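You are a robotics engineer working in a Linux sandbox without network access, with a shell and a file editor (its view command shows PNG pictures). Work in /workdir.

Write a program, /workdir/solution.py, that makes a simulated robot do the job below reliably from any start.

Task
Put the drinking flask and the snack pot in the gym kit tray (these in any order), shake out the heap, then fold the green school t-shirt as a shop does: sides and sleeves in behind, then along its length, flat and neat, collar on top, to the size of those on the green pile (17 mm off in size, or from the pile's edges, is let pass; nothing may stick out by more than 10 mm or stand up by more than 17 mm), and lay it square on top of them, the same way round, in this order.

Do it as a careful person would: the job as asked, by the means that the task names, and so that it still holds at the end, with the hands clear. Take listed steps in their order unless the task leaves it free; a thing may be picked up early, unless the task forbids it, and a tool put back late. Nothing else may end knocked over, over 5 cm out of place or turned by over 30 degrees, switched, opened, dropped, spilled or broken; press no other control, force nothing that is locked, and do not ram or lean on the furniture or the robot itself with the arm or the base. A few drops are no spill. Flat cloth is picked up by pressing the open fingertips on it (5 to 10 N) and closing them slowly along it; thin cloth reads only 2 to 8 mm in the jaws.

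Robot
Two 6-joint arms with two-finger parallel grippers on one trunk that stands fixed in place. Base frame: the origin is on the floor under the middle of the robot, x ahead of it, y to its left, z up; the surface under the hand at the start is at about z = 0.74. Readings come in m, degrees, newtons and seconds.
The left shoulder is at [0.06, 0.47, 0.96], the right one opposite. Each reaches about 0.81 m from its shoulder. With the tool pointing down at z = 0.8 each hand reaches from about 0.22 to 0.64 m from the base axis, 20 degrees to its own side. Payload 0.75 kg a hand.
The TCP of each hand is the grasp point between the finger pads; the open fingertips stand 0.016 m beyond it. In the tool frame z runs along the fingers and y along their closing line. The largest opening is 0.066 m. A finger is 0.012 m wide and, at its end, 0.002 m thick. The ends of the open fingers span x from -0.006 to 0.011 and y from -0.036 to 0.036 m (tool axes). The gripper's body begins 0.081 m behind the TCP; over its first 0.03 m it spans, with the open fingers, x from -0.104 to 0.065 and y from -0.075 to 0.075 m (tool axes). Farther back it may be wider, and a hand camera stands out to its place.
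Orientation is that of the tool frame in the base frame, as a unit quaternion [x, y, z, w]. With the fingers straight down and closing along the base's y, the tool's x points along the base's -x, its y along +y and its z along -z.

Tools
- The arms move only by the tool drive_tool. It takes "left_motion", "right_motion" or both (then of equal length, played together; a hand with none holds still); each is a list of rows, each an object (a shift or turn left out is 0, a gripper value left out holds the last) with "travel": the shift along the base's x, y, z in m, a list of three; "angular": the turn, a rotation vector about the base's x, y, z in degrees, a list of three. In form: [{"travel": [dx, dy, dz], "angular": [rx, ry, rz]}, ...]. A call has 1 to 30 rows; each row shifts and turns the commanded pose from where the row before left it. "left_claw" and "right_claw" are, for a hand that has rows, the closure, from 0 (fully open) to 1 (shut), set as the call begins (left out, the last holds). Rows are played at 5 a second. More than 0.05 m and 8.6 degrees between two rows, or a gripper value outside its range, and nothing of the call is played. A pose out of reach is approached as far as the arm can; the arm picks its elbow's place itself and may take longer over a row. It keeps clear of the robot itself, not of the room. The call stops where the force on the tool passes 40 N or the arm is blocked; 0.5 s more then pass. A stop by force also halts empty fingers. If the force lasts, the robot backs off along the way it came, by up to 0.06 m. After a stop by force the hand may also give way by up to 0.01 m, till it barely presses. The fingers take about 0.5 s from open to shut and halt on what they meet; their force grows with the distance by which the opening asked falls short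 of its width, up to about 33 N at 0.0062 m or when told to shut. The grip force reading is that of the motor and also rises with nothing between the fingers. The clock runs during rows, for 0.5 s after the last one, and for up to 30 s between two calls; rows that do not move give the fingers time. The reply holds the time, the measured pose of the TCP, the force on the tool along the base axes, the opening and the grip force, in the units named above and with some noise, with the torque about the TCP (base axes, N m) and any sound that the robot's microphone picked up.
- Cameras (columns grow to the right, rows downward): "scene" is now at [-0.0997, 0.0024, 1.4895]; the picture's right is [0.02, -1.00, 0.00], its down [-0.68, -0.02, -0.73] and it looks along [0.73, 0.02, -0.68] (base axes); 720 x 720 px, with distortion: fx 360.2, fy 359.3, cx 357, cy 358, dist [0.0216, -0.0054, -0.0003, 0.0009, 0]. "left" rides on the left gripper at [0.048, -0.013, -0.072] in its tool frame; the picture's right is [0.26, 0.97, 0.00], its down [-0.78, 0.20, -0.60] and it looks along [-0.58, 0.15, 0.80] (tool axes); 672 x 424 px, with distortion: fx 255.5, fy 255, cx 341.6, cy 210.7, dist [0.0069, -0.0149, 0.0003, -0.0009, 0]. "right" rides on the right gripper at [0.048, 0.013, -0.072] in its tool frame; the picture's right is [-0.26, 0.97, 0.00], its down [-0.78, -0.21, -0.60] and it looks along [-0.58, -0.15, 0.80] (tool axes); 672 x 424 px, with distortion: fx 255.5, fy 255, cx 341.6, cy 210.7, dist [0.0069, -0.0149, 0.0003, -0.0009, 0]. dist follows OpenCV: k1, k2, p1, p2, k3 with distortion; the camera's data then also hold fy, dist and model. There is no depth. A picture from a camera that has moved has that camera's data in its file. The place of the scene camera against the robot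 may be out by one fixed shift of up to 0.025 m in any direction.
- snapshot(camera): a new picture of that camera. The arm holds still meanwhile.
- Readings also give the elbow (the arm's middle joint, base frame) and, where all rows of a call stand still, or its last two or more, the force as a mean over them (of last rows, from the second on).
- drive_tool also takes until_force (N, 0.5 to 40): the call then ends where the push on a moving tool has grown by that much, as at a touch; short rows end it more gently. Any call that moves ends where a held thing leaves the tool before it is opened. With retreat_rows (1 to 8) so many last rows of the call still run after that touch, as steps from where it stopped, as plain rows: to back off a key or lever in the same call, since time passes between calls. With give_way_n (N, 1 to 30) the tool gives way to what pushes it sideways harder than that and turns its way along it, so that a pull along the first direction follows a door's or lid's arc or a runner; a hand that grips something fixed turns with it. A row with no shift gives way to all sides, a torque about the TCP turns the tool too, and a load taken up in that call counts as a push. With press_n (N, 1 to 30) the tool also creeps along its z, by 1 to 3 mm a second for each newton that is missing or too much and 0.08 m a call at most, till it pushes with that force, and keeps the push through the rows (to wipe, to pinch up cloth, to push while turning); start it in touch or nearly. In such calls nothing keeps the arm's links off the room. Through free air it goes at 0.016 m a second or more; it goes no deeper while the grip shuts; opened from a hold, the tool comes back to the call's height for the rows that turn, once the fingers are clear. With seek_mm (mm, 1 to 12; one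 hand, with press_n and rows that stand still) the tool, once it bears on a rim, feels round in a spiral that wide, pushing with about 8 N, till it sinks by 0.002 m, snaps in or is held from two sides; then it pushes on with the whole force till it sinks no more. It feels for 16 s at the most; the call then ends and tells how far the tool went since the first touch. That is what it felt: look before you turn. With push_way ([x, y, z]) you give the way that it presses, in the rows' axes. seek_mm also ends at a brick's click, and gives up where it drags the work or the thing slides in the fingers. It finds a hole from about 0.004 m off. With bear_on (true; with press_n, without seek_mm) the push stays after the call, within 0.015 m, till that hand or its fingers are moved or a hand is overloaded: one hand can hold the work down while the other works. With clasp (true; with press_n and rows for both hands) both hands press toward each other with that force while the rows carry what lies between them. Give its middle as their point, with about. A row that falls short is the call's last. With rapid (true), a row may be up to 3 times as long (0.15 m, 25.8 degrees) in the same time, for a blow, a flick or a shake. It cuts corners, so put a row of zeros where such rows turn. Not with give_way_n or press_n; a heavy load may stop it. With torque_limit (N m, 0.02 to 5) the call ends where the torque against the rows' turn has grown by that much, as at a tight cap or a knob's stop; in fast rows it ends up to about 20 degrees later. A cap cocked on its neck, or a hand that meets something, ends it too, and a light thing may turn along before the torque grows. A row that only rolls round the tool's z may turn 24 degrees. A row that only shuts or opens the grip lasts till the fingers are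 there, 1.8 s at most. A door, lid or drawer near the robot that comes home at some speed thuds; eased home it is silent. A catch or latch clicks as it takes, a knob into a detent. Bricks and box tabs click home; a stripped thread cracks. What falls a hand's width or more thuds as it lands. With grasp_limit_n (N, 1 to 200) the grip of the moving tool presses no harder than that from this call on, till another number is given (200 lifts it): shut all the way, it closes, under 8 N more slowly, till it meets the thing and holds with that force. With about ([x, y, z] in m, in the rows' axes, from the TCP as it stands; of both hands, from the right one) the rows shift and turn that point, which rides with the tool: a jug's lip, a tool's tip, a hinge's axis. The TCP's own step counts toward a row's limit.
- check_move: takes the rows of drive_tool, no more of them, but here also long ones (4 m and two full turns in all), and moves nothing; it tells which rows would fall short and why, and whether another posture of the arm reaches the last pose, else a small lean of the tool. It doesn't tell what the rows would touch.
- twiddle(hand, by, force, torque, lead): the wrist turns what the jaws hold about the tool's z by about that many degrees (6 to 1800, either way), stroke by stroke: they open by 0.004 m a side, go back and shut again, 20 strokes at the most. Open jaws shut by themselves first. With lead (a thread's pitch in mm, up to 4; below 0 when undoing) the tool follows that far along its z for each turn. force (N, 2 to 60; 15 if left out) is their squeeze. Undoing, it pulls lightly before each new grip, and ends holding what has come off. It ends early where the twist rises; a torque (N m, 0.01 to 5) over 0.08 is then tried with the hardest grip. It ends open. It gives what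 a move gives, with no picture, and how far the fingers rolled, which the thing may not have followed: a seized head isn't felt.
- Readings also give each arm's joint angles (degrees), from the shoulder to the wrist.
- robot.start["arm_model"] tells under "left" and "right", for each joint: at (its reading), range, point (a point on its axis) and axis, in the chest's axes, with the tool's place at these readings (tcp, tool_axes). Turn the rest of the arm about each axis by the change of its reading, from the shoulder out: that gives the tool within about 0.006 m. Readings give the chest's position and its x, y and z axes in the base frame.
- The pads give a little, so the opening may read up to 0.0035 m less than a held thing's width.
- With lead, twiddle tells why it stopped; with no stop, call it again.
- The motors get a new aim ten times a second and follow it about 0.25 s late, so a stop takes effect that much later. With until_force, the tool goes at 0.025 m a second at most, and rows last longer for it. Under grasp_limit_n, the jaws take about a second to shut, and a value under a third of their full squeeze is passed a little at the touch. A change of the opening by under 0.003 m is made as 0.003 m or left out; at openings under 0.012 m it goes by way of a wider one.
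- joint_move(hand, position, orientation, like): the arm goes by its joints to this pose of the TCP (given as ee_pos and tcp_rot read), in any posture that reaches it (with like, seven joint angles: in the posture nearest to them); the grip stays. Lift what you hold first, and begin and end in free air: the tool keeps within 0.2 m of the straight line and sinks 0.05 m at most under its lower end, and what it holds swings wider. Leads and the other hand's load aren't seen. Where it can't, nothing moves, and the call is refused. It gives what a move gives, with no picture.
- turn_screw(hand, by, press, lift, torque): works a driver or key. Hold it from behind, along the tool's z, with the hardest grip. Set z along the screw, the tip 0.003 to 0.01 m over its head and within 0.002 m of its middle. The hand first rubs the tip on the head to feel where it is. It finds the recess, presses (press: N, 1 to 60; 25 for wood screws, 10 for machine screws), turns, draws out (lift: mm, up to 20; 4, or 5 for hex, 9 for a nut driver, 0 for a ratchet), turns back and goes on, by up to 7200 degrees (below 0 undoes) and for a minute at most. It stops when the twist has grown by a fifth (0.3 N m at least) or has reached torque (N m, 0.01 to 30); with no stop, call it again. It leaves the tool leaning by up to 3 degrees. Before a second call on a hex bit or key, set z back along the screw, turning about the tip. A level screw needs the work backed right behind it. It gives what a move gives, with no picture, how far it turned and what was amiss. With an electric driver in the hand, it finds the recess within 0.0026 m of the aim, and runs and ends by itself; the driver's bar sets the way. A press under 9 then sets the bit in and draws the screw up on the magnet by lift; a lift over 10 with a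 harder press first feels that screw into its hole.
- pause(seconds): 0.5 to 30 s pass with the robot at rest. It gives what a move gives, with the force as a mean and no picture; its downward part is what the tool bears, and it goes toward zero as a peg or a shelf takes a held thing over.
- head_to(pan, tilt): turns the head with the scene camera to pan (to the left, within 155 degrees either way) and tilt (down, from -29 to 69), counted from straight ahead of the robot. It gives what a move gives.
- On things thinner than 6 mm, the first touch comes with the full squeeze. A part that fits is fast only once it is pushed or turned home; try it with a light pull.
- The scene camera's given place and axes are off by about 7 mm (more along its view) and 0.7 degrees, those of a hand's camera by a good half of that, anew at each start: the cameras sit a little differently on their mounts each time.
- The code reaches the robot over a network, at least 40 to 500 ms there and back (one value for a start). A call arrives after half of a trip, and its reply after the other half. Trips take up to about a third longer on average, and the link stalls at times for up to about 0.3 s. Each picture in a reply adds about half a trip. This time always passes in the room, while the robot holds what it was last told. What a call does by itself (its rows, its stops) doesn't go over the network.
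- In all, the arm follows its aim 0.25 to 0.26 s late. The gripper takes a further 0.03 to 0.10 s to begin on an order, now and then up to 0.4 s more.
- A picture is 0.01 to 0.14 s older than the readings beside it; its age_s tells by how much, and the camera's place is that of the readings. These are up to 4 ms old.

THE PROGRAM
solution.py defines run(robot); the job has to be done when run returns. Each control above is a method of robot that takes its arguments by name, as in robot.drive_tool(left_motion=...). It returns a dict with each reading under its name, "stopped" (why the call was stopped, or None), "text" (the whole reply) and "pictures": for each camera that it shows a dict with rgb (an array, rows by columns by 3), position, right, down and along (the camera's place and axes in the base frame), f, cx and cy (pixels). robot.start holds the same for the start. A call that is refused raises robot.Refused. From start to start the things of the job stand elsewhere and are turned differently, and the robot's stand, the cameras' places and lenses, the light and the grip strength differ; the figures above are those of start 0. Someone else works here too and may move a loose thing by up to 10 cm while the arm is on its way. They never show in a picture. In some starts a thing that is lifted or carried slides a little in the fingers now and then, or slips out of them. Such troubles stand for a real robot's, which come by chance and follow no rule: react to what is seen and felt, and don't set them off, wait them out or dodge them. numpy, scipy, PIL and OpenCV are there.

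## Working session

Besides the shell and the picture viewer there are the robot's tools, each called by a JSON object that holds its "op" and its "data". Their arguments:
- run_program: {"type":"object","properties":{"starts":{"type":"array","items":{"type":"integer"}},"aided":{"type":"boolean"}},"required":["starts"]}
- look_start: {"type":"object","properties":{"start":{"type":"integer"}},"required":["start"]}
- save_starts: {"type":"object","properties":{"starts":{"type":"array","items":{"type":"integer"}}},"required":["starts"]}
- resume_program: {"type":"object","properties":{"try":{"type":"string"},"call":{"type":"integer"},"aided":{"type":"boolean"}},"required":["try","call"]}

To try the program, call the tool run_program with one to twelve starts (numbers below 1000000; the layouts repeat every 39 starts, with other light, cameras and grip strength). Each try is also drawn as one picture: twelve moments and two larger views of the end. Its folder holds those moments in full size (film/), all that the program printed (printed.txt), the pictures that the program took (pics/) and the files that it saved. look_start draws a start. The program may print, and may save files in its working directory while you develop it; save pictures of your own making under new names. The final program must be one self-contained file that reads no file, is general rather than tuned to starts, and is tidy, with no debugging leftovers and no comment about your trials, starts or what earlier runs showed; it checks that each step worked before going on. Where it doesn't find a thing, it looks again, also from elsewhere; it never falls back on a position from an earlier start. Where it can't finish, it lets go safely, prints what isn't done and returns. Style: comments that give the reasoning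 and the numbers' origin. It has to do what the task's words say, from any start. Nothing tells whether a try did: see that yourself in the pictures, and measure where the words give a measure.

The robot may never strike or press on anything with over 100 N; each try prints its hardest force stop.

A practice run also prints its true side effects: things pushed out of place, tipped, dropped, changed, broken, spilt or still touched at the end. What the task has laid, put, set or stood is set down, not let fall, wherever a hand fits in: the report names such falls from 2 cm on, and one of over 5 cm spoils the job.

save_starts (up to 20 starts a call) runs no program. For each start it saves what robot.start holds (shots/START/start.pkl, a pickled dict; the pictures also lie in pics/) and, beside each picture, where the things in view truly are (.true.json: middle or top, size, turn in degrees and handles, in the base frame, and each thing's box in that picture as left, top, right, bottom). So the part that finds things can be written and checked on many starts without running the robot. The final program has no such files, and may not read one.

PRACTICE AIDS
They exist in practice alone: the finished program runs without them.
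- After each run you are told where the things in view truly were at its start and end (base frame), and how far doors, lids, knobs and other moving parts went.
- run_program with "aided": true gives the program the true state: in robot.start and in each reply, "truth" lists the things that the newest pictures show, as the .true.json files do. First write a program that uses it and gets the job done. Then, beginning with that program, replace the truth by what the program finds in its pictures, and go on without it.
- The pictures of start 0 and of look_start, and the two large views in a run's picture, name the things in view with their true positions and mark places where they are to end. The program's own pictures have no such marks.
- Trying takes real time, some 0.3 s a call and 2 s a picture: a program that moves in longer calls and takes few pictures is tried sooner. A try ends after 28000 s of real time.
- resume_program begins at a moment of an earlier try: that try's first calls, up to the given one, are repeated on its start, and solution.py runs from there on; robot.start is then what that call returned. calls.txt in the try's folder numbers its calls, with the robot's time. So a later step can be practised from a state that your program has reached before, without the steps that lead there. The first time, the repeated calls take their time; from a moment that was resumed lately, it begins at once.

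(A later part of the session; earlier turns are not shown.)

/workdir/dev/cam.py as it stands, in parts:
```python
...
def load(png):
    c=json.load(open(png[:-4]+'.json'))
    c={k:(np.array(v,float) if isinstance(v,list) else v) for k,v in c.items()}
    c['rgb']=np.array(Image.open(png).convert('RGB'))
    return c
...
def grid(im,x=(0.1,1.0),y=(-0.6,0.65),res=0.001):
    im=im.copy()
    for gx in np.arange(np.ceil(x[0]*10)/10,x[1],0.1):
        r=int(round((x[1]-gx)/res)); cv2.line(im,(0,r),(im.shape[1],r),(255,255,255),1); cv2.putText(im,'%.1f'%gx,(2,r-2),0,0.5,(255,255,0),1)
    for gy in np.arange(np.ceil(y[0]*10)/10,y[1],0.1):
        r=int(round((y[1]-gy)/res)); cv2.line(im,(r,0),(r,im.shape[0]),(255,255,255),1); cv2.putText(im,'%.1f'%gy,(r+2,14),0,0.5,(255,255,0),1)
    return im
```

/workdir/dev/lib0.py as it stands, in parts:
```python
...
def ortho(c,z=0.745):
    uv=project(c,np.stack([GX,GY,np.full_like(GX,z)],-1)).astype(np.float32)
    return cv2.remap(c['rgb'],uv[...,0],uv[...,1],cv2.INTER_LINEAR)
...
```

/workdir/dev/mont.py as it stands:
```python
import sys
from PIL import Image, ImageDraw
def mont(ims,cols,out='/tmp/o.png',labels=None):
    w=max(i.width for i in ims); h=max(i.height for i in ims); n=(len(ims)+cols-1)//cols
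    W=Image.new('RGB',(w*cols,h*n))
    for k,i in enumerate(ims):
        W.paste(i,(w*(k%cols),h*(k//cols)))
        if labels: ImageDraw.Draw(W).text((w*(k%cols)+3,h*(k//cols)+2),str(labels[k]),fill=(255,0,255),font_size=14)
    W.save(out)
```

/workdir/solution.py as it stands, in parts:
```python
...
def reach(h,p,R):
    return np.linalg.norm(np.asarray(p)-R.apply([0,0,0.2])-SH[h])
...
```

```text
[ 897| 45.2] park      L p=[0.778 0.285 0.905] e=[ 448 -115  -95] a=47.5 F=[-6  2  2] w=66.0 R p=[0.43  0.124 1.214] e=[100 524 214] a=118.1 F=[-10 -14  -6] w=65.5 left hand out of reach, approached as far as the arm can: row 1 (row 1: joint 2 at its end (1 is at the shoulder); short by 0.025 m and 0.0 degrees)
snap scene None
Sat Dec 26 15:11:16 2026

start 9: the program ran to its end; ended at 67 s after 26 calls; force stops 1, the hardest at 40 N; side effects: none; picture: runs/005_start9/film.png
truly, at the start (base frame, m): drinking flask middle [0.648, -0.226, 0.797], turned -88.0 degrees; gym tray top [0.611, -0.355, 0.75], turned -88.0 degrees; snack pot middle [0.56, -0.23, 0.762], turned -88.0 degrees; green school t-shirt middle [0.46, 0.137, 0.774], its own corners (two of the hem, then the upper outer ends) [[0.453, 0.093, 0.741], [0.433, 0.143, 0.742], [0.45, 0.253, 0.741], [0.518, 0.097, 0.741]], the middle of its top edge [0.46, 0.167, 0.796], 18% lying open; folded green t-shirt middle [0.372, -0.317, 0.777], turned -86.0 degrees; folded green t-shirt middle [0.383, -0.311, 0.756], turned -89.0 degrees; pile board middle [0.471, -0.308, 0.743], turned -88.0 degrees; gym kit tray middle [0.611, -0.355, 0.761], turned -88.0 degrees
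truly, at the end (base frame, m): drinking flask middle [0.648, -0.226, 0.797], turned -88.0 degrees; gym tray top [0.611, -0.355, 0.75], turned -88.0 degrees; snack pot middle [0.56, -0.23, 0.762], turned -88.0 degrees; green school t-shirt middle [0.357, 0.095, 0.748], its own corners (two of the hem, then the upper outer ends) [[0.55, -0.031, 0.742], [0.546, 0.225, 0.744], [0.25, 0.323, 0.754], [0.274, -0.145, 0.745]], the middle of its top edge [0.289, 0.1, 0.742], 75% lying open; folded green t-shirt middle [0.372, -0.317, 0.777], turned -86.0 degrees; folded green t-shirt middle [0.383, -0.311, 0.756], turned -89.0 degrees; pile board middle [0.471, -0.308, 0.743], turned -88.0 degrees; gym kit tray middle [0.611, -0.355, 0.761], turned -88.0 degrees
8] e=[  21  -87 -182] a=52.7 F=[-2 -1 -1] w=1.8 right hand out of reach, approached as far as the arm can: row 13 (row 13: the arm can't take that pose from this posture; short by 0.007 m and 2.0 degrees)
[ 711| 43.7] shake     R p=[0.381 0.113 1.09 ] e=[  21  -87 -180] a=52.5 F=[ 1  1 -1] w=1.8 right hand out of reach, approached as far as the arm can: row 1 (row 1: the arm can't take that pose from this posture; short by 0.096 m and 0.0 degrees)
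[ 728| 44.8] lay       R p=[0.38  0.114 1.09 ] e=[-40 234 300] a=76.8 F=[-1  0 -1] w=1.8 right hand out of reach, approached as far as the arm can: row 1 (row 1: the arm can't take that pose from this posture; short by 0.014 m and 8.0 degrees)
snap scene None
[ 787| 49.1] over      L p=[0.395 0.358 0.761] e=[-3 -1  9] a=1.6 F=[1 0 4] w=65.9
[ 822| 51.6] grip      L p=[0.395 0.358 0.76 ] e=[-2 -1  8] a=1.7 F=[ 2 -1  4] w=4.3
W 0.4793782825355716
[ 843| 52.9] lift      L p=[0.391 0.359 0.786] e=[ -89   30 -334] a=2.4 F=[ 3 -1 -6] w=4.3 R p=[0.38  0.114 1.091] e=[-99 284 -29] a=64.1 F=[ 0  0 -2] w=1.8 right hand out of reach, approached as far as the arm can: row 1 (row 1: the arm can't take that pose from this posture; short by 0.029 m and 0.0 degrees)
[ 867| 54.5] shake     L p=[0.399 0.357 0.758] e=[ -81   27 -362] a=0.9 F=[ 3 -1  4] w=4.2 R p=[0.381 0.114 1.092] e=[-99 284 -28] a=64.1 F=[-1 -1  0] w=1.8 STOP stopped in row 1 (left hand): the force on the tool passed its limit at 40 N (the readings are from after the stop); the commanded pose is now the measured one right hand out of reach, approached as far as the arm can: row 1 (row 1: the arm can't take that pose from this posture; short by 0.096 m and 0.0 degrees) stops so far: 1, the hardest at 40 N stopped in row 1 (left hand): the force on the tool passed its limit at 40 N (the readings are from after the stop); the commanded pose is now the measured one
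snap scene None
[ 972| 60.9] lay       L p=[0.273 0.328 0.779] e=[ 3 -1  4] a=0.7 F=[ 1 -1  4] w=4.2 R p=[ 0.268 -0.17   0.787] e=[-2  0 12] a=0.7 F=[3 6 0] w=1.4 stops so far: 1, the hardest at 40 N
[ 988| 62.2] grip      L p=[0.272 0.329 0.777] e=[2 0 2] a=0.7 F=[ 0 -1  3] w=46.2 R p=[ 0.268 -0.171  0.786] e=[-2 -1 11] a=0.7 F=[2 2 0] w=46.2 stops so far: 1, the hardest at 40 N
[1002| 65.7] park      L p=[0.331 0.399 0.995] e=[ 1 -1 -5] a=1.6 F=[ 1  0 -6] w=65.9 R p=[ 0.328 -0.4    1.006] e=[-2  0  6] a=1.3 F=[ 1  0 -4] w=65.9 stops so far: 1, the hardest at 40 N
snap scene None
Sat Dec 26 15:12:50 2026

start 10: the program ran to its end; ended at 53 s after 26 calls; force stops 0; side effects: none; picture: runs/005_start10/film.png
truly, at the start (base frame, m): drinking flask middle [0.659, -0.239, 0.797], turned -89.0 degrees; gym tray top [0.62, -0.366, 0.75], turned -89.0 degrees; snack pot middle [0.571, -0.241, 0.762], turned -89.0 degrees; green school t-shirt middle [0.457, 0.141, 0.772], its own corners (two of the hem, then the upper outer ends) [[0.536, 0.145, 0.741], [0.464, 0.137, 0.741], [0.408, 0.239, 0.741], [0.512, 0.064, 0.741]], the middle of its top edge [0.373, 0.163, 0.745], 21% lying open; folded green t-shirt middle [0.381, -0.325, 0.777], turned -87.0 degrees; folded green t-shirt middle [0.392, -0.32, 0.756], turned -90.0 degrees; pile board middle [0.481, -0.318, 0.743], turned -89.0 degrees
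truly, at the end (base frame, m): drinking flask middle [0.659, -0.239, 0.797], turned -89.0 degrees; gym tray top [0.62, -0.366, 0.75], turned -89.0 degrees; snack pot middle [0.571, -0.241, 0.762], turned -89.0 degrees; green school t-shirt middle [0.3, 0.127, 0.764], its own corners (two of the hem, then the upper outer ends) [[0.22, 0.127, 0.78], [0.339, 0.069, 0.742], [0.314, 0.34, 0.746], [0.306, 0.012, 0.742]], the middle of its top edge [0.382, 0.143, 0.743], 30% lying open
=[0.328 0.4   1.001] e=[-2  0  1] a=1.2 F=[ 0 -1 -5] w=66.0
snap scene None
[ 338| 25.1] over      R p=[ 0.353 -0.069  0.756] e=[-4 -3  4] a=1.3 F=[-1 -1  7] w=65.8
[ 381| 26.7] grip      R p=[ 0.353 -0.067  0.756] e=[-4 -2  4] a=1.2 F=[-4 -3 10] w=3.2
unreachable right [np.float64(0.36), np.float64(0.2), 1.27]
[ 436| 30.0] lift      R p=[0.357 0.093 1.088] e=[  -3 -107 -182] a=54.8 F=[-5 -6  0] w=3.2 right hand out of reach, approached as far as the arm can: row 13 (row 13: the arm can't take that pose from this posture; short by 0.016 m and 4.0 degrees)
[ 471| 31.6] shake     R p=[0.357 0.094 1.09 ] e=[  -3 -106 -180] a=54.4 F=[-2 -4  1] w=3.2 right hand out of reach, approached as far as the arm can: row 1 (row 1: the arm can't take that pose from this posture; short by 0.098 m and 0.0 degrees)
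[ 489| 32.4] lay       R p=[0.357 0.094 1.09 ] e=[-63 214 300] a=75.0 F=[-2 -4  2] w=3.2 right hand out of reach, approached as far as the arm can: row 1 (row 1: the arm can't take that pose from this posture; short by 0.015 m and 8.0 degrees)
snap scene None
[ 577| 36.3] over      L p=[0.38  0.344 0.761] e=[1 0 9] a=1.6 F=[ 3 -2  3] w=66.0
[ 602| 37.4] grip      L p=[0.38  0.344 0.76 ] e=[1 0 8] a=1.4 F=[ 3 -2  3] w=2.2
W 0.46580218409124907
[ 664| 40.3] lift      L p=[0.464 0.328 1.086] e=[-16   5 -34] a=2.0 F=[-12   3  -8] w=2.2 R p=[0.409 0.068 1.354] e=[-71 231 234] a=71.1 F=[4 6 4] w=3.2 right hand out of reach, approached as far as the arm can: row 9 (row 9: the arm is stretched; short by 0.027 m and 2.0 degrees)
[ 717| 42.9] shake     L p=[0.464 0.328 1.082] e=[-16   5 -38] a=2.2 F=[-8  3 -6] w=2.2 R p=[0.408 0.061 1.355] e=[-72 224 235] a=71.7 F=[ -9 -12 -12] w=3.2
snap scene None
[ 801| 46.9] lay       L p=[0.312 0.329 0.787] e=[42  6 12] a=6.1 F=[ 7 -4 -5] w=2.2 R p=[0.287 0.061 1.071] e=[ 17 224 296] a=69.2 F=[ 6 12  0] w=3.0 right hand out of reach, approached as far as the arm can: row 14 (row 14: the arm can't take that pose from this posture; short by 0.035 m and 3.0 degrees)
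[ 833| 48.3] grip      L p=[0.311 0.329 0.786] e=[41  6 11] a=6.1 F=[-1  0  0] w=46.5 R p=[0.287 0.06  1.072] e=[ 17 223 297] a=69.2 F=[ 2  6 -3] w=46.4
[ 869| 52.5] park      L p=[0.373 0.403 1.006] e=[43  3  6] a=5.3 F=[ 0 -1 -6] w=65.5 R p=[ 0.341 -0.156  1.303] e=[ 11 244 303] a=72.7 F=[-1 -4  0] w=66.0 right hand out of reach, approached as far as the arm can: row 16 (row 16: the arm is stretched; short by 0.02 m and 7.0 degrees)
snap scene None
Sat Dec 26 15:09:25 2026

start 11: the program ran to its end; ended at 50 s after 26 calls; force stops 0; side effects: none; picture: runs/005_start11/film.png
truly, at the start (base frame, m): drinking flask middle [0.662, -0.244, 0.797], turned -93.0 degrees; gym tray top [0.612, -0.368, 0.75], turned -93.0 degrees; snack pot middle [0.574, -0.239, 0.762], turned -93.0 degrees; green school t-shirt middle [0.46, 0.163, 0.774], its own corners (two of the hem, then the upper outer ends) [[0.467, 0.207, 0.741], [0.487, 0.157, 0.742], [0.469, 0.048, 0.741], [0.402, 0.203, 0.741]], the middle of its top edge [0.459, 0.133, 0.796], 18% lying open
truly, at the end (base frame, m): drinking flask middle [0.662, -0.244, 0.797], turned -93.0 degrees; gym tray top [0.612, -0.368, 0.75], turned -93.0 degrees; snack pot middle [0.574, -0.239, 0.762], turned -93.0 degrees; green school t-shirt middle [0.47, 0.2, 0.761], its own corners (two of the hem, then the upper outer ends) [[0.528, 0.33, 0.741], [0.496, 0.139, 0.753], [0.359, 0.115, 0.741], [0.502, 0.184, 0.741]], the middle of its top edge [0.478, 0.096, 0.78], 27% lying open
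6.4
[ 507| 22.9] park      L p=[0.327 0.399 0.996] e=[-3 -1 -4] a=1.0 F=[-1  0 -5] w=66.0
snap scene None
[ 537| 27.8] over      R p=[0.348 0.178 0.76 ] e=[-1  3 12] a=1.7 F=[ -6 -10  14] w=66.0
[ 577| 29.1] grip      R p=[0.342 0.182 0.76 ] e=[-7  6 12] a=1.3 F=[-3 -4 11] w=3.2
unreachable right [np.float64(0.36), np.float64(0.2), 1.27]
[ 650| 32.1] lift      R p=[0.36  0.197 1.073] e=[   0   -3 -197] a=37.6 F=[ 2  4 -6] w=3.2 right hand out of reach, approached as far as the arm can: row 10 (row 10: joint 6 at its end (1 is at the shoulder); short by 0.009 m and 3.0 degrees)
[ 669| 33.0] shake     R p=[0.36  0.193 1.072] e=[  -1   -7 -198] a=35.5 F=[2 2 4] w=3.2 right hand out of reach, approached as far as the arm can: row 1 (row 1: joint 6 at its end (1 is at the shoulder); short by 0.069 m and 1.0 degrees)
[ 700| 34.5] lay       R p=[0.362 0.183 1.014] e=[-58 303 224] a=76.1 F=[ 2  3 -6] w=3.2 right hand out of reach, approached as far as the arm can: row 3 (row 3: the arm can't take that pose from this posture; short by 0.013 m and 7.0 degrees)
snap scene None
[ 773| 38.4] over      L p=[0.418 0.381 0.762] e=[-1  0 10] a=1.1 F=[ 2 -1  6] w=66.0
[ 797| 39.7] grip      L p=[0.417 0.381 0.76 ] e=[-2  0  8] a=0.9 F=[0 0 4] w=1.6
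W 0.5013139849721372
[ 838| 41.9] lift      L p=[0.452 0.361 0.999] e=[ -28   21 -121] a=2.2 F=[-1  1 -5] w=1.6 R p=[0.396 0.151 1.261] e=[-84 332 141] a=73.4 F=[-6 -8 -4] w=3.2 right hand out of reach, approached as far as the arm can: row 7 (row 7: the arm is stretched; short by 0.008 m and 0.0 degrees)
[ 893| 44.8] shake     L p=[0.452 0.361 0.998] e=[ -28   21 -123] a=2.1 F=[ 0  0 -6] w=1.6 R p=[0.396 0.15  1.262] e=[-83 331 142] a=73.3 F=[-4 -8 -3] w=3.2
snap scene None
[ 921| 46.2] lay       L p=[0.528 0.359 0.979] e=[258  18 204] a=21.6 F=[-11   2  -3] w=1.6 R p=[0.46  0.149 1.237] e=[190 330 462] a=89.7 F=[-4 -2  2] w=3.2 right hand out of reach, approached as far as the arm can: row 2 (row 2: the arm is stretched; short by 0.022 m and 3.0 degrees)
[ 960| 48.6] grip      L p=[0.531 0.358 0.98 ] e=[261  18 205] a=21.9 F=[-3  0  0] w=46.2 R p=[0.458 0.15  1.238] e=[188 331 463] a=89.8 F=[-2 -2  0] w=46.4
[ 969| 50.0] park      L p=[0.533 0.358 1.01 ] e=[203 -42  10] a=70.7 F=[-5  2 -6] w=66.0 R p=[0.458 0.15  1.238] e=[128 550 238] a=114.3 F=[0 0 0] w=66.0 right hand out of reach, approached as far as the arm can: row 1 (row 1: the arm is stretched; short by 0.032 m and 0.0 degrees)
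snap scene None
Sat Dec 26 15:12:32 2026

start 16: the program ran to its end; ended at 51 s after 26 calls; force stops 0; side effects: none; picture: runs/005_start16/film.png
truly, at the start (base frame, m): drinking flask middle [0.667, -0.238, 0.797], turned -91.0 degrees; gym tray top [0.623, -0.365, 0.75], turned -91.0 degrees; snack pot middle [0.579, -0.237, 0.762], turned -91.0 degrees; green school t-shirt middle [0.463, 0.159, 0.772], its own corners (two of the hem, then the upper outer ends) [[0.384, 0.155, 0.741], [0.456, 0.163, 0.741], [0.512, 0.061, 0.741], [0.408, 0.236, 0.741]], the middle of its top edge [0.547, 0.137, 0.745], 20% lying open; folded green t-shirt middle [0.385, -0.314, 0.777], turned -90.0 degrees; folded green t-shirt middle [0.395, -0.311, 0.756], turned -92.0 degrees; pile board middle [0.486, -0.311, 0.743], turned -91.0 degrees
truly, at the end (base frame, m): drinking flask middle [0.667, -0.238, 0.797], turned -91.0 degrees; gym tray top [0.623, -0.365, 0.75], turned -91.0 degrees; snack pot middle [0.579, -0.237, 0.762], turned -91.0 degrees; green school t-shirt middle [0.529, 0.343, 0.763], its own corners (two of the hem, then the upper outer ends) [[0.446, 0.358, 0.742], [0.37, 0.26, 0.748], [0.515, 0.291, 0.741], [0.55, 0.44, 0.748]], the middle of its top edge [0.575, 0.375, 0.753], 26% lying open
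2
[ 430| 21.4] park      L p=[0.328 0.4   0.999] e=[-2  0 -1] a=0.9 F=[-1  0 -5] w=66.0
snap scene None
[ 458| 25.8] over      R p=[0.462 0.083 0.76 ] e=[ 2 -2 11] a=1.2 F=[-11 -14  19] w=65.1
[ 487| 27.0] grip      R p=[0.48  0.073 0.758] e=[ 21 -12   9] a=2.0 F=[ -6 -12   8] w=0.0
unreachable right [np.float64(0.36), np.float64(0.2), 1.27]
[ 523| 30.1] lift      R p=[0.399 0.162 1.092] e=[  39  -38 -178] a=37.3 F=[ 1  0 -5] w=0.0 right hand out of reach, approached as far as the arm can: row 11 (row 11: joint 6 at its end (1 is at the shoulder); short by 0.01 m and 2.0 degrees)
[ 525| 31.0] shake     R p=[0.398 0.16  1.088] e=[  38  -40 -182] a=35.0 F=[1 2 4] w=0.0 right hand out of reach, approached as far as the arm can: row 1 (row 1: joint 6 at its end (1 is at the shoulder); short by 0.067 m and 1.0 degrees)
[ 529| 32.5] lay       R p=[0.398 0.15  1.026] e=[-22 270 236] a=75.3 F=[ 3  4 -5] w=0.0 right hand out of reach, approached as far as the arm can: row 3 (row 3: the arm can't take that pose from this posture; short by 0.012 m and 6.0 degrees)
snap scene None
[ 560| 36.2] over      L p=[0.44  0.408 0.762] e=[ 1 -2 10] a=0.8 F=[ 0  0 11] w=66.0
[ 709| 41.9] grip      L p=[0.44  0.409 0.762] e=[ 0 -2 10] a=1.1 F=[-2  1 10] w=8.7
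W 0.5308049130833885
[ 771| 44.5] lift      L p=[0.466 0.371 1.044] e=[-14  15 -76] a=2.6 F=[-8  2 -6] w=4.9 R p=[0.44  0.106 1.283] e=[-40 302 163] a=73.2 F=[2 3 2] w=0.0 right hand out of reach, approached as far as the arm can: row 8 (row 8: the arm is stretched; short by 0.027 m and 2.0 degrees)
[ 831| 47.5] shake     L p=[0.47  0.369 1.034] e=[-10  14 -86] a=2.7 F=[ 0  0 -6] w=4.9 R p=[0.436 0.104 1.29 ] e=[-44 300 170] a=73.8 F=[-4 -7 -2] w=0.0
snap scene None
[ 860| 48.9] lay       L p=[0.546 0.369 1.016] e=[276  13 241] a=20.8 F=[-13   2  -4] w=4.9 R p=[0.498 0.101 1.273] e=[227 296 498] a=90.6 F=[-1 -2  1] w=0.0 right hand out of reach, approached as far as the arm can: row 2 (row 2: the arm is stretched; short by 0.021 m and 3.0 degrees)
[ 884| 49.9] grip      L p=[0.546 0.369 1.016] e=[276  13 241] a=20.8 F=[-9  2 -3] w=45.7 R p=[0.498 0.102 1.269] e=[228 297 494] a=90.4 F=[5 7 6] w=46.1
[ 911| 51.2] park      L p=[0.548 0.368 1.052] e=[218 -32  52] a=76.6 F=[-13   2  -5] w=65.6 R p=[0.502 0.105 1.259] e=[172 505 259] a=110.8 F=[ 0  0 -2] w=66.0 right hand out of reach, approached as far as the arm can: row 1 (row 1: the arm is stretched; short by 0.033 m and 0.0 degrees)
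snap scene None
Sat Dec 26 15:11:32 2026
```

```bash
cd /workdir; python3 -c "
import sys,glob; sys.path.insert(0,'dev')
from mont import *; from cam import *
L=sorted(glob.glob('runs/005_start9/pics/*scene.png'))
Image.fromarray(grid(ortho(load(L[-1]),x=(0.15,0.75),y=(-0.45,0.45)),x=(0.15,0.75),y=(-0.45,0.45))).save('/tmp/o.png')
ims=[]
for s in (5,6,7,8,9,10,11,16):
    L=sorted(glob.glob(f'runs/005_start{s}/pics/*scene.png'))
    ims.append(Image.fromarray(ortho(load(L[2]),x=(0.2,0.65),y=(-0.2,0.5),res=0.0016)))
mont(ims,4,'/tmp/o2.png',labels=(5,6,7,8,9,10,11,16))
"; for s in 5 7 9; do head -16 runs/005_start$s/printed.txt | cut -c1-150; done
```

```text
Sat Dec 26 14:54:50 2026
[   8|  3.5] park      L p=[0.333 0.398 1.006] e=[ 3 -2  6] a=0.5 F=[ 8 -2  0] w=66.1 R p=[ 0.331 -0.4    1.001] e=[1 0 1] a=0.5 F=[8 3 2] w=66.1
snap scene None
[  38|  6.7] over      L p=[0.432 0.233 0.762] e=[-1  0 10] a=0.9 F=[1 0 7] w=65.8
[ 204| 12.4] grip      L p=[0.433 0.232 0.761] e=[ 0 -1  9] a=1.2 F=[-3  2  6] w=3.5
[ 313| 16.2] lift      L p=[ 0.401 -0.064  1.265] e=[ 1 -4 -5] a=1.0 F=[ -8  14 -11] w=3.2
[ 332| 17.8] shake     L p=[ 0.403 -0.066  1.264] e=[ 3 -6 -6] a=0.8 F=[ -8  14 -12] w=3.2
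[ 414| 22.3] lay       L p=[0.401 0.379 0.798] e=[ 1 -1  8] a=1.0 F=[2 0 4] w=3.2
[ 447| 23.9] grip      L p=[0.4   0.379 0.797] e=[ 0 -1  7] a=1.0 F=[ 0 -1  3] w=46.2
[ 454| 25.8] park      L p=[0.328 0.399 1.   ] e=[-2 -1  0] a=1.1 F=[ 1 -2 -6] w=66.1
snap scene None
[ 467| 30.7] over      R p=[ 0.489 -0.04   0.756] e=[-1 -3  6] a=1.5 F=[-13 -10  11] w=65.1
[ 477| 32.0] grip      R p=[ 0.493 -0.04   0.755] e=[ 3 -4  5] a=1.0 F=[-10  -9   8] w=0.0
unreachable right [np.float64(0.36), np.float64(0.2), 1.27]
[ 486| 35.0] lift      R p=[0.412 0.113 1.09 ] e=[  52  -87 -180] a=48.3 F=[ 1  0 -3] w=0.0 right hand out of reach, approached as far as the arm can:
[ 488| 35.9] shake     R p=[0.413 0.112 1.092] e=[  53  -88 -178] a=48.0 F=[-3 -4  0] w=0.0 right hand out of reach, approached as far as the arm can:
Sat Dec 26 14:56:14 2026
[   6|  3.5] park      L p=[0.33  0.399 1.008] e=[ 0 -1  8] a=0.6 F=[ 8 -2  1] w=66.0 R p=[ 0.33  -0.398  1.002] e=[0 2 2] a=0.3 F=[8 3 2] w=66.0
snap scene None
[  26|  6.7] over      L p=[0.47  0.236 0.764] e=[-1  0 12] a=1.2 F=[-1  0 10] w=66.0
[  95|  8.6] grip      L p=[0.469 0.232 0.765] e=[-1 -3 13] a=1.6 F=[-4  2 11] w=9.2
[ 199| 12.3] lift      L p=[ 0.399 -0.06   1.268] e=[-1 -1 -2] a=1.1 F=[-5  7 -5] w=8.6
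[ 246| 13.8] shake     L p=[ 0.399 -0.063  1.268] e=[-1 -3 -2] a=0.6 F=[-10  14 -12] w=8.6
[ 364| 18.2] lay       L p=[0.397 0.377 0.799] e=[-3 -3  9] a=1.2 F=[1 0 5] w=8.3
[ 395| 19.2] grip      L p=[0.396 0.378 0.798] e=[-4 -2  8] a=0.7 F=[2 0 3] w=46.2
[ 415| 21.0] park      L p=[0.327 0.4   1.001] e=[-3 -1  1] a=1.0 F=[ 1  0 -6] w=66.0
snap scene None
[ 445| 25.9] over      R p=[0.32  0.19  0.761] e=[ 0  0 13] a=1.4 F=[-2 -4  2] w=66.0 STOP stopped in row 19 (right hand): the force on the tool passe
[ 489| 27.4] grip      R p=[0.32  0.19  0.761] e=[-1  0  0] a=0.2 F=[4 7 0] w=2.3 stops so far: 1, the hardest at 40 N
unreachable right [np.float64(0.36), np.float64(0.2), 1.27]
[ 577| 30.9] lift      R p=[0.348 0.206 1.106] e=[ -12    6 -164] a=34.2 F=[ 0 -1 -4] w=2.3 right hand out of reach, approached as far as the arm can:
[ 591| 31.7] shake     R p=[0.348 0.202 1.087] e=[ -12    2 -183] a=32.7 F=[1 2 4] w=2.3 right hand out of reach, approached as far as the arm can: ro
Sat Dec 26 14:56:06 2026
[   8|  4.1] park      L p=[0.33  0.4   1.004] e=[ 0 -1  4] a=0.7 F=[ 8 -2  3] w=65.9 R p=[ 0.331 -0.4    1.001] e=[1 0 1] a=0.4 F=[8 3 3] w=65.9
snap scene None
[  23|  7.8] over      L p=[0.455 0.242 0.766] e=[ 0  1 14] a=1.4 F=[-4  4 15] w=65.8
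[ 154| 13.8] grip      L p=[0.454 0.238 0.764] e=[-1 -2 12] a=1.4 F=[-6  4 12] w=7.7
[ 245| 17.7] lift      L p=[ 0.4   -0.063  1.264] e=[ 1 -3 -6] a=1.5 F=[-8 12 -8] w=4.0
[ 265| 19.6] shake     L p=[ 0.402 -0.064  1.264] e=[ 2 -4 -6] a=1.0 F=[ -8  13 -11] w=3.8
[ 361| 24.3] lay       L p=[0.397 0.379 0.796] e=[-3 -1  6] a=1.1 F=[ 4 -1  1] w=3.8
[ 402| 25.6] grip      L p=[0.396 0.38  0.795] e=[-4  0  5] a=1.1 F=[4 0 0] w=46.2
[ 410| 27.7] park      L p=[0.327 0.4   1.001] e=[-3  0  1] a=1.2 F=[ 0  0 -4] w=65.9
snap scene None
[ 444| 32.2] over      R p=[ 0.409 -0.028  0.756] e=[ 0 -3  4] a=1.0 F=[1 0 9] w=65.8
[ 602| 38.1] grip      R p=[ 0.414 -0.029  0.756] e=[ 5 -5  4] a=1.0 F=[5 5 8] w=1.8
unreachable right [np.float64(0.36), np.float64(0.2), 1.27]
[ 688| 42.1] lift      R p=[0.381 0.113 1.088] e=[  21  -87 -182] a=52.7 F=[-2 -1 -1] w=1.8 right hand out of reach, approached as far as the arm can:
[ 711| 43.7] shake     R p=[0.381 0.113 1.09 ] e=[  21  -87 -180] a=52.5 F=[ 1  1 -1] w=1.8 right hand out of reach, approached as far as the arm can:
```

View /tmp/o.png

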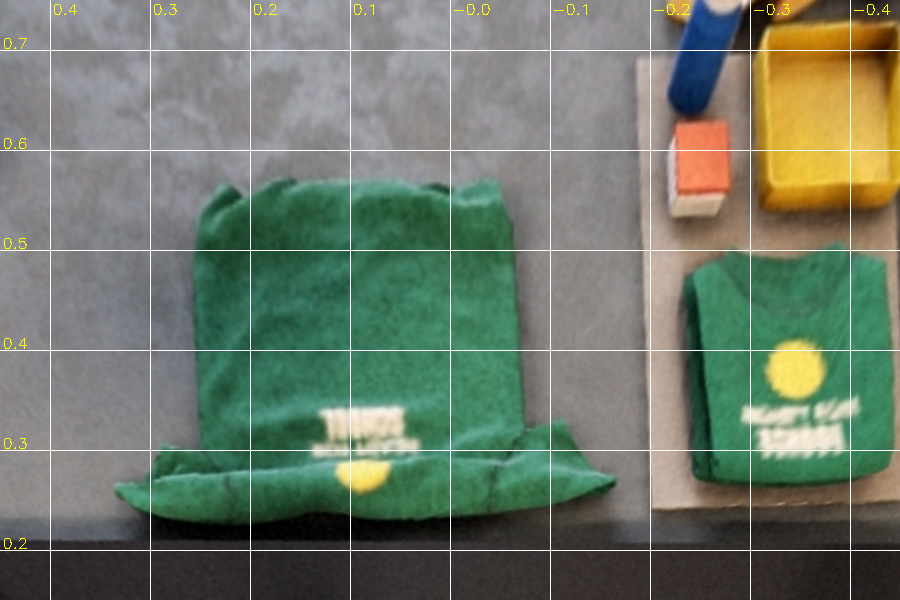

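View /tmp/o2.png

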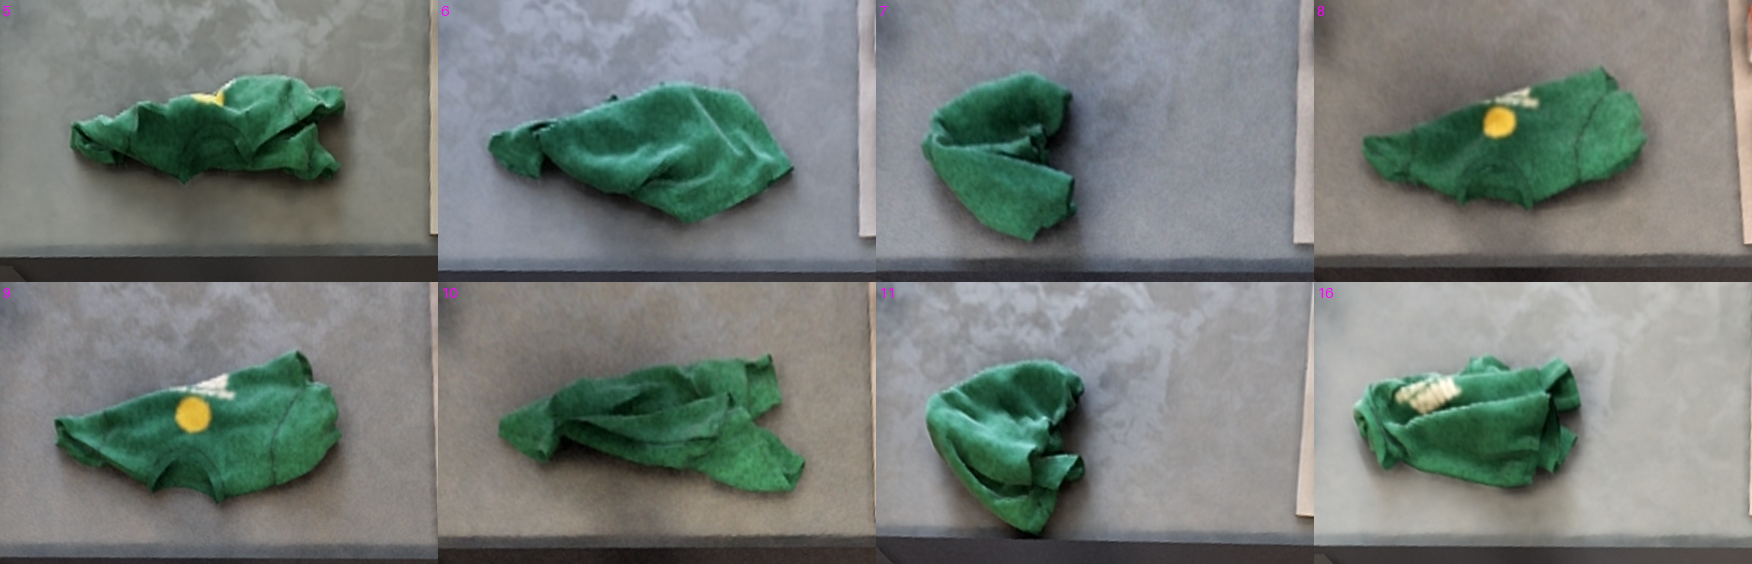

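```bash
cd /workdir
cat > dev/motion.py <<'E'
import math

import cv2
import numpy as np
from scipy import ndimage, optimize
from scipy.spatial.transform import Rotation

# ----------------------------------------------------------------------------------------------
# The arms
# ----------------------------------------------------------------------------------------------
HANDS = ("left", "right")
SIDE = {"left": 1.0, "right": -1.0}
SHOULDER = {hand: np.array([0.06, 0.47 * SIDE[hand], 0.96]) for hand in HANDS}
UPPER_ARM, FOREARM, WRIST_TO_TCP = 0.3059, 0.300, 0.200     # link lengths from arm_model
TCP_TO_TIP = 0.016
TABLE = 0.74
UP = np.array([0.0, 0.0, 1.0])
FINGERS_DOWN = Rotation.from_quat([0, 1, 0, 0])


class Trouble(Exception):
    """A step went wrong in a way that its caller has to deal with."""


def unit(v):
    return np.asarray(v, float) / max(np.linalg.norm(v), 1e-9)


def way(degrees):
    return np.array([math.cos(math.radians(degrees)), math.sin(math.radians(degrees))])


def bearing(v):
    return math.degrees(math.atan2(v[1], v[0]))


def wrap(degrees, period=360.0):
    return (degrees + period / 2) % period - period / 2


def at(xy, height):
    """The point so high above the table."""
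    return np.array([xy[0], xy[1], TABLE + height])


def leaning(lean, towards):
    """The turn that swings hanging fingers by `lean` degrees towards that bearing."""
    return Rotation.from_rotvec([*(way(towards - 90) * lean), 0], degrees=True)


def tool(yaw=0.0, lean=0.0, towards=None):
    """Fingers down, closing across the bearing `yaw`, then leant (by default towards `yaw`)."""
    return (leaning(lean, yaw if towards is None else towards)
            * Rotation.from_euler("z", yaw, degrees=True) * FINGERS_DOWN)


def outwards(hand, point):
    return bearing(np.asarray(point)[:2] - SHOULDER[hand][:2])


def reachable(hand, tip, turn):
    """Inverse kinematics, keeping off the joints' ends and the two singular postures."""
    axes = turn.as_matrix()
    wrist = tip - axes[:, 2] * (WRIST_TO_TCP + TCP_TO_TIP) - SHOULDER[hand]
    span = np.linalg.norm(wrist)
    # Close to full stretch (0.606 m) the joints' friction reads as tens of newtons at the tool.
    if not 0.2 < span < 0.588:
        return False
    rise = math.atan2(math.hypot(wrist[0], wrist[1]), wrist[2])
    upper = rise - math.acos((UPPER_ARM ** 2 + span ** 2 - FOREARM ** 2) / (2 * UPPER_ARM * span))
    fore = rise + math.acos((FOREARM ** 2 + span ** 2 - UPPER_ARM ** 2) / (2 * FOREARM * span))
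    forearm = Rotation.from_euler("ZY", [math.atan2(wrist[1], wrist[0]), fore])
    local = forearm.inv() * turn
    if local.apply(UP)[2] > math.cos(math.radians(14)):
        return False
    roll, pitch, spin = local.as_euler("ZYZ", degrees=True)
    # The upper arm stands 11.3 degrees ahead of the shoulder's reading, which ends at 70.
    return math.degrees(upper) - 11.3 < 68 and pitch < 122 and abs(roll) < 130 and abs(spin) < 168


def within_reach(hand, tip, turn):
    """`turn`, leant away from the shoulder by as little as lets the arm get there; else None."""
    towards = outwards(hand, tip)
    for lean in range(0, 111, 5):
        if reachable(hand, tip, leaning(lean, towards) * turn):
            low, high = max(lean - 5, 0), lean
            while high - low > 0.3:
                middle = (low + high) / 2
                if reachable(hand, tip, leaning(middle, towards) * turn):
                    high = middle
                else:
                    low = middle
            return leaning(high, towards) * turn
    return None


def blend(first, second, share):
    return Rotation.from_rotvec((second * first.inv()).as_rotvec() * share) * first


class Arms:
    """Moves the fingertips through way points. A way point is (tip, turn); None keeps either."""

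    def __init__(self, robot):
        self.robot = robot
        self.reply = robot.start if "left_ee_pos" in robot.start else robot.pause(seconds=0.5)
        self.aim, self.wish = {}, {}
        for hand in HANDS:
            self.take_over(hand)

    def take_over(self, hand):
        """After a stop the robot's commanded pose is the measured one."""
        self.aim[hand] = (self.tip(hand), self.turn(hand))
        self.wish[hand] = self.turn(hand)

    def turn(self, hand):
        return Rotation.from_quat(self.reply[hand + "_tcp_rot"])

    def tip(self, hand):
        return np.array(self.reply[hand + "_ee_pos"]) + self.turn(hand).apply(UP) * TCP_TO_TIP

    def opening(self, hand):
        return self.reply[hand + "_width"]

    def plan(self, paths, speed, rows, rapid):
        """The poses of all rows, five a second; the hands pass their way points together."""
        factor = 3 if rapid else 1
        longest, widest = min(speed * 0.2, 0.046 * factor), 8.4 * factor
        poses = {hand: [self.aim[hand]] for hand in paths}
        wish = {hand: self.wish[hand] for hand in paths}
        for leg in range(max(map(len, paths.values()))):
            ends = {}
            for hand, path in paths.items():
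                tip, turn = path[leg] if leg < len(path) else (None, None)
                ends[hand] = (poses[hand][-1][0] if tip is None else np.asarray(tip, float),
                              wish[hand] if turn is None else turn)
            count = max(rows[leg] if leg < len(rows) else 1, *(
                math.ceil(np.linalg.norm(ends[hand][0] - poses[hand][-1][0]) / longest - 1e-6)
                for hand in paths))
            while True:
                steps = {hand: self.leg(hand, poses[hand][-1][0], wish[hand], *ends[hand], count)
                         for hand in paths}
                sharpest = max(math.degrees((b[1] * a[1].inv()).magnitude()) for hand in paths
                               for a, b in zip([poses[hand][-1]] + steps[hand], steps[hand]))
                if sharpest <= widest:
                    break
                count = math.ceil(count * min(sharpest / widest, 30) + 0.01)
                if count > 120:
                    raise Trouble("no smooth way for the wrist")
            for hand in paths:
                poses[hand] += steps[hand]
                wish[hand] = ends[hand][1]
        return poses, wish

    def leg(self, hand, tip, turn, end_tip, end_turn, count):
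        steps = []
        for share in np.arange(1, count + 1) / count:
            point = tip + (end_tip - tip) * share
            pose = within_reach(hand, point, blend(turn, end_turn, share))
            if pose is None:
                raise Trouble(f"the {hand} hand cannot reach {np.round(point, 3)}")
            steps.append((point, pose))
        return steps

    def move(self, paths, speed=0.23, rows=(), claw=None, **options):
        """Plays the paths ({hand: way points}); `rows` are the least rows for each leg.
        Returns why the robot stopped short, or None."""
        poses, wish = self.plan(paths, speed, rows, options.get("rapid", False))
        motions = {}
        for hand in paths:
            tcp = [tip - turn.apply(UP) * TCP_TO_TIP for tip, turn in poses[hand]]
            turns = [turn for _, turn in poses[hand]]
            motions[hand] = [
                {"travel": (tcp[i + 1] - tcp[i]).tolist(),
                 "angular": (turns[i + 1] * turns[i].inv()).as_rotvec(degrees=True).tolist()}
                for i in range(len(tcp) - 1)]
            closure = claw.get(hand) if isinstance(claw, dict) else claw
            if closure is not None:
                options[hand + "_claw"] = closure
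        for first in range(0, len(motions[hand]), 30):
            self.reply = self.robot.drive_tool(
                **{hand + "_motion": motions[hand][first:first + 30] for hand in paths}, **options)
            stop = self.reply["stopped"] or ("out of reach" if "out of reach" in self.reply["text"] else None)
            if stop:
                for hand in paths:
                    self.take_over(hand)
                return stop
        for hand in paths:
            self.aim[hand], self.wish[hand] = poses[hand][-1], wish[hand]
        return None

    def picture(self, camera):
        return self.robot.snapshot(camera=camera)["pictures"][camera]
E
cat > dev/debug.py <<'E'

# ---- development only
import os, time, pickle, sys
START=int(os.getcwd().split('start')[-1].split('_')[0]) if 'start' in os.path.basename(os.getcwd()) else 0
_T0=time.time(); _LOG=open('log.txt','a') if 'runs' in os.getcwd() else sys.stdout
TRUTH=[None]; PICS=[]
def log(*a):
    print(*a,file=_LOG,flush=True)
def truth(name='green school t-shirt'):
    t=[x for x in (TRUTH[0] or []) if x['name']==name]
    return t[0] if t else None
_move=Arms.move; _pic=Arms.picture; _NCALL=[0]
def _lmove(s,paths,*a,**k):
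    stop=_move(s,paths,*a,**k); r=s.reply
    o='[%4.0f|%5.1f] %s'%(time.time()-_T0,r['clock'],sys._getframe(1).f_code.co_name[:12].ljust(12))
    for h in paths:
        z=s.turn(h).apply(UP)
        o+=' %s %s e=%s l=%.0f F=%s w=%.1f'%(h[0].upper(),np.round(s.tip(h),3),np.round((s.tip(h)-s.aim[h][0])*1000).astype(int),np.degrees(np.arccos(-z[2])),np.round(r[h+'_contact_force']).astype(int),r[h+'_width']*1000)
    ex=[l for l in r['text'].split('\n') if not l.startswith(('left_','right_','clock','chest','head','left joints allow','right joints allow','stops so far'))]
    log(o,*ex)
    return stop
def _lpic(s,camera):
    r=s.robot.snapshot(camera=camera); TRUTH[0]=r.get('truth') or TRUTH[0]; t=truth()
    f=sorted(x for x in os.listdir('pics') if x.endswith(camera+'.png'))
    f=f[-1] if f else '?'
    log('  pic',f,*((t['own_corners'],t.get('neck'),'open',t['lies_open'],'top',t['top_z']) if t and camera=='scene' else ()))
    PICS.append(dict(file=f,reply={k:v for k,v in s.reply.items() if k not in('pictures','truth')},truth=TRUTH[0],aim={h:(s.aim[h][0],s.aim[h][1].as_quat()) for h in HANDS}))
    pickle.dump(PICS,open('pics.pkl','wb'))
    return r['pictures'][camera]
Arms.move=_lmove; Arms.picture=_lpic
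E
cat > dev/e4.py <<'E'
def run(robot):
    A=Arms(robot)
    A.reply=robot.head_to(pan=0,tilt=45)
    A.move({'left':[(at([.33,.40],.24),tool(0))],'right':[(at([.33,-.42],.24),tool(0))]})
    A.picture('scene')
    for l,r,yl,yr,claw in (([.30,.36],[.30,-.08],0,0,0),([.62,.36],[.60,-.09],0,0,0),([.62,.36],[.60,-.09],0,0,1),([.30,.36],[.30,-.08],0,0,1),([.30,.36],[.30,-.08],-60,60,1),([.70,.30],[.64,-.08],-15,30,1)):
        P={'left':(l,yl),'right':(r,yr)}
        A.move({h:[(A.aim[h][0]+UP*0.05,None),(at(p,.08),tool(y)),(at(p,.02),None)] for h,(p,y) in P.items()},claw=claw)
        A.picture('scene')
    A.move({'left':[(at([.6,.36],.2),tool(0)),(at([.33,.40],.24),tool(0))],'right':[(at([.58,-.08],.2),tool(0)),(at([.52,-.24],.17),tool(0))]},claw=0)
    A.picture('right'); A.picture('scene')
    A.move({'right':[(at([.58,-.24],.15),tool(0,15))]})
    A.picture('right')
    A.move({'right':[(at([.45,-.31],.2),tool(0,30,180))]})
    A.picture('right')
E
cat > dev/fake.py <<'E'
"""kinematic stand-in, to catch refusals and reach errors before spending simulator time"""
import numpy as np, pickle
from scipy.spatial.transform import Rotation as Ro
class Fake:
    class Refused(Exception): pass
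    def __init__(s,start=0,pic=None):
        s.start=pickle.load(open(f'/workdir/shots/{start}/start.pkl','rb')); s.r=dict(s.start); s.pic=pic; s.n=0
    def _r(s): s.r=dict(s.r); s.r['text']=''; s.n+=1; return s.r
    def head_to(s,**k): return s._r()
    def pause(s,**k): return s._r()
    def snapshot(s,camera): return dict(pictures={camera:s.pic or s.start['pictures'][camera]})
    def drive_tool(s,**k):
        f=3 if k.get('rapid') else 1; s.r=dict(s.r)
        for h in ('left','right'):
            if h+'_motion' not in k: continue
            m=k[h+'_motion']; assert 1<=len(m)<=30
            p=np.array(s.r[h+'_ee_pos']); R=Ro.from_quat(s.r[h+'_tcp_rot'])
            for row in m:
                assert np.linalg.norm(row['travel'])<=0.05*f and np.linalg.norm(row['angular'])<=8.6*f,row
                p=p+row['travel']; R=Ro.from_rotvec(row['angular'],degrees=True)*R
            s.r[h+'_ee_pos']=list(p); s.r[h+'_tcp_rot']=list(R.as_quat())
            if h+'_claw' in k: s.r[h+'_width']=max(0.066*(1-k[h+'_claw']),0.003)
        s.r['clock']+=len(m)*0.2+0.8
        return s._r()
E
cat dev/motion.py dev/debug.py dev/e4.py > solution.py; mkdir -p /tmp/t/pics; cd /tmp/t; time python3 -c "
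import sys; sys.path[:0]=['/workdir/dev','/workdir']
import solution,fake
solution.run(fake.Fake())" | cut -c1-170
```

```text
[   0|  2.4] run          L [0.33 0.4  0.98] e=[0 0 0] l=0 F=[0 0 1] w=66.1 R [ 0.33 -0.42  0.98] e=[0 0 0] l=0 F=[0 0 0] w=66.1 
  pic ?
[   0|  5.8] run          L [0.3  0.36 0.76] e=[0 0 0] l=0 F=[0 0 1] w=66.0 R [ 0.3  -0.08  0.76] e=[0 0 0] l=0 F=[0 0 0] w=66.0 
  pic ?
[   0|  9.0] run          L [0.62 0.36 0.76] e=[0 0 0] l=0 F=[0 0 1] w=66.0 R [ 0.6  -0.09  0.76] e=[0 0 0] l=20 F=[0 0 0] w=66.0 
  pic ?
[   0| 10.8] run          L [0.62 0.36 0.76] e=[0 0 0] l=0 F=[0 0 1] w=3.0 R [ 0.6  -0.09  0.76] e=[0 0 0] l=20 F=[0 0 0] w=3.0 
  pic ?
[   0| 14.0] run          L [0.3  0.36 0.76] e=[0 0 0] l=0 F=[0 0 1] w=3.0 R [ 0.3  -0.08  0.76] e=[0 0 0] l=0 F=[0 0 0] w=3.0 
  pic ?
[   0| 17.2] run          L [0.3  0.36 0.76] e=[0 0 0] l=0 F=[0 0 1] w=3.0 R [ 0.3  -0.08  0.76] e=[0 0 0] l=0 F=[0 0 0] w=3.0 
  pic ?
[   0| 21.8] run          L [0.7  0.3  0.76] e=[0 0 0] l=20 F=[0 0 1] w=3.0 R [ 0.64 -0.08  0.76] e=[0 0 0] l=31 F=[0 0 0] w=3.0 
  pic ?
[   0| 24.8] run          L [0.33 0.4  0.98] e=[0 0 0] l=0 F=[0 0 1] w=66.0 R [ 0.52 -0.24  0.91] e=[0 0 0] l=0 F=[0 0 0] w=66.0 
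  pic ?
  pic ?
[   0| 26.0] run          R [ 0.58 -0.24  0.89] e=[0 0 0] l=15 F=[0 0 0] w=66.0 
  pic ?
[   0| 28.0] run          R [ 0.45 -0.31  0.94] e=[0 0 0] l=30 F=[0 0 0] w=66.0 
  pic ?
real	0m0.589s
user	0m0.641s
sys	0m0.044s
```

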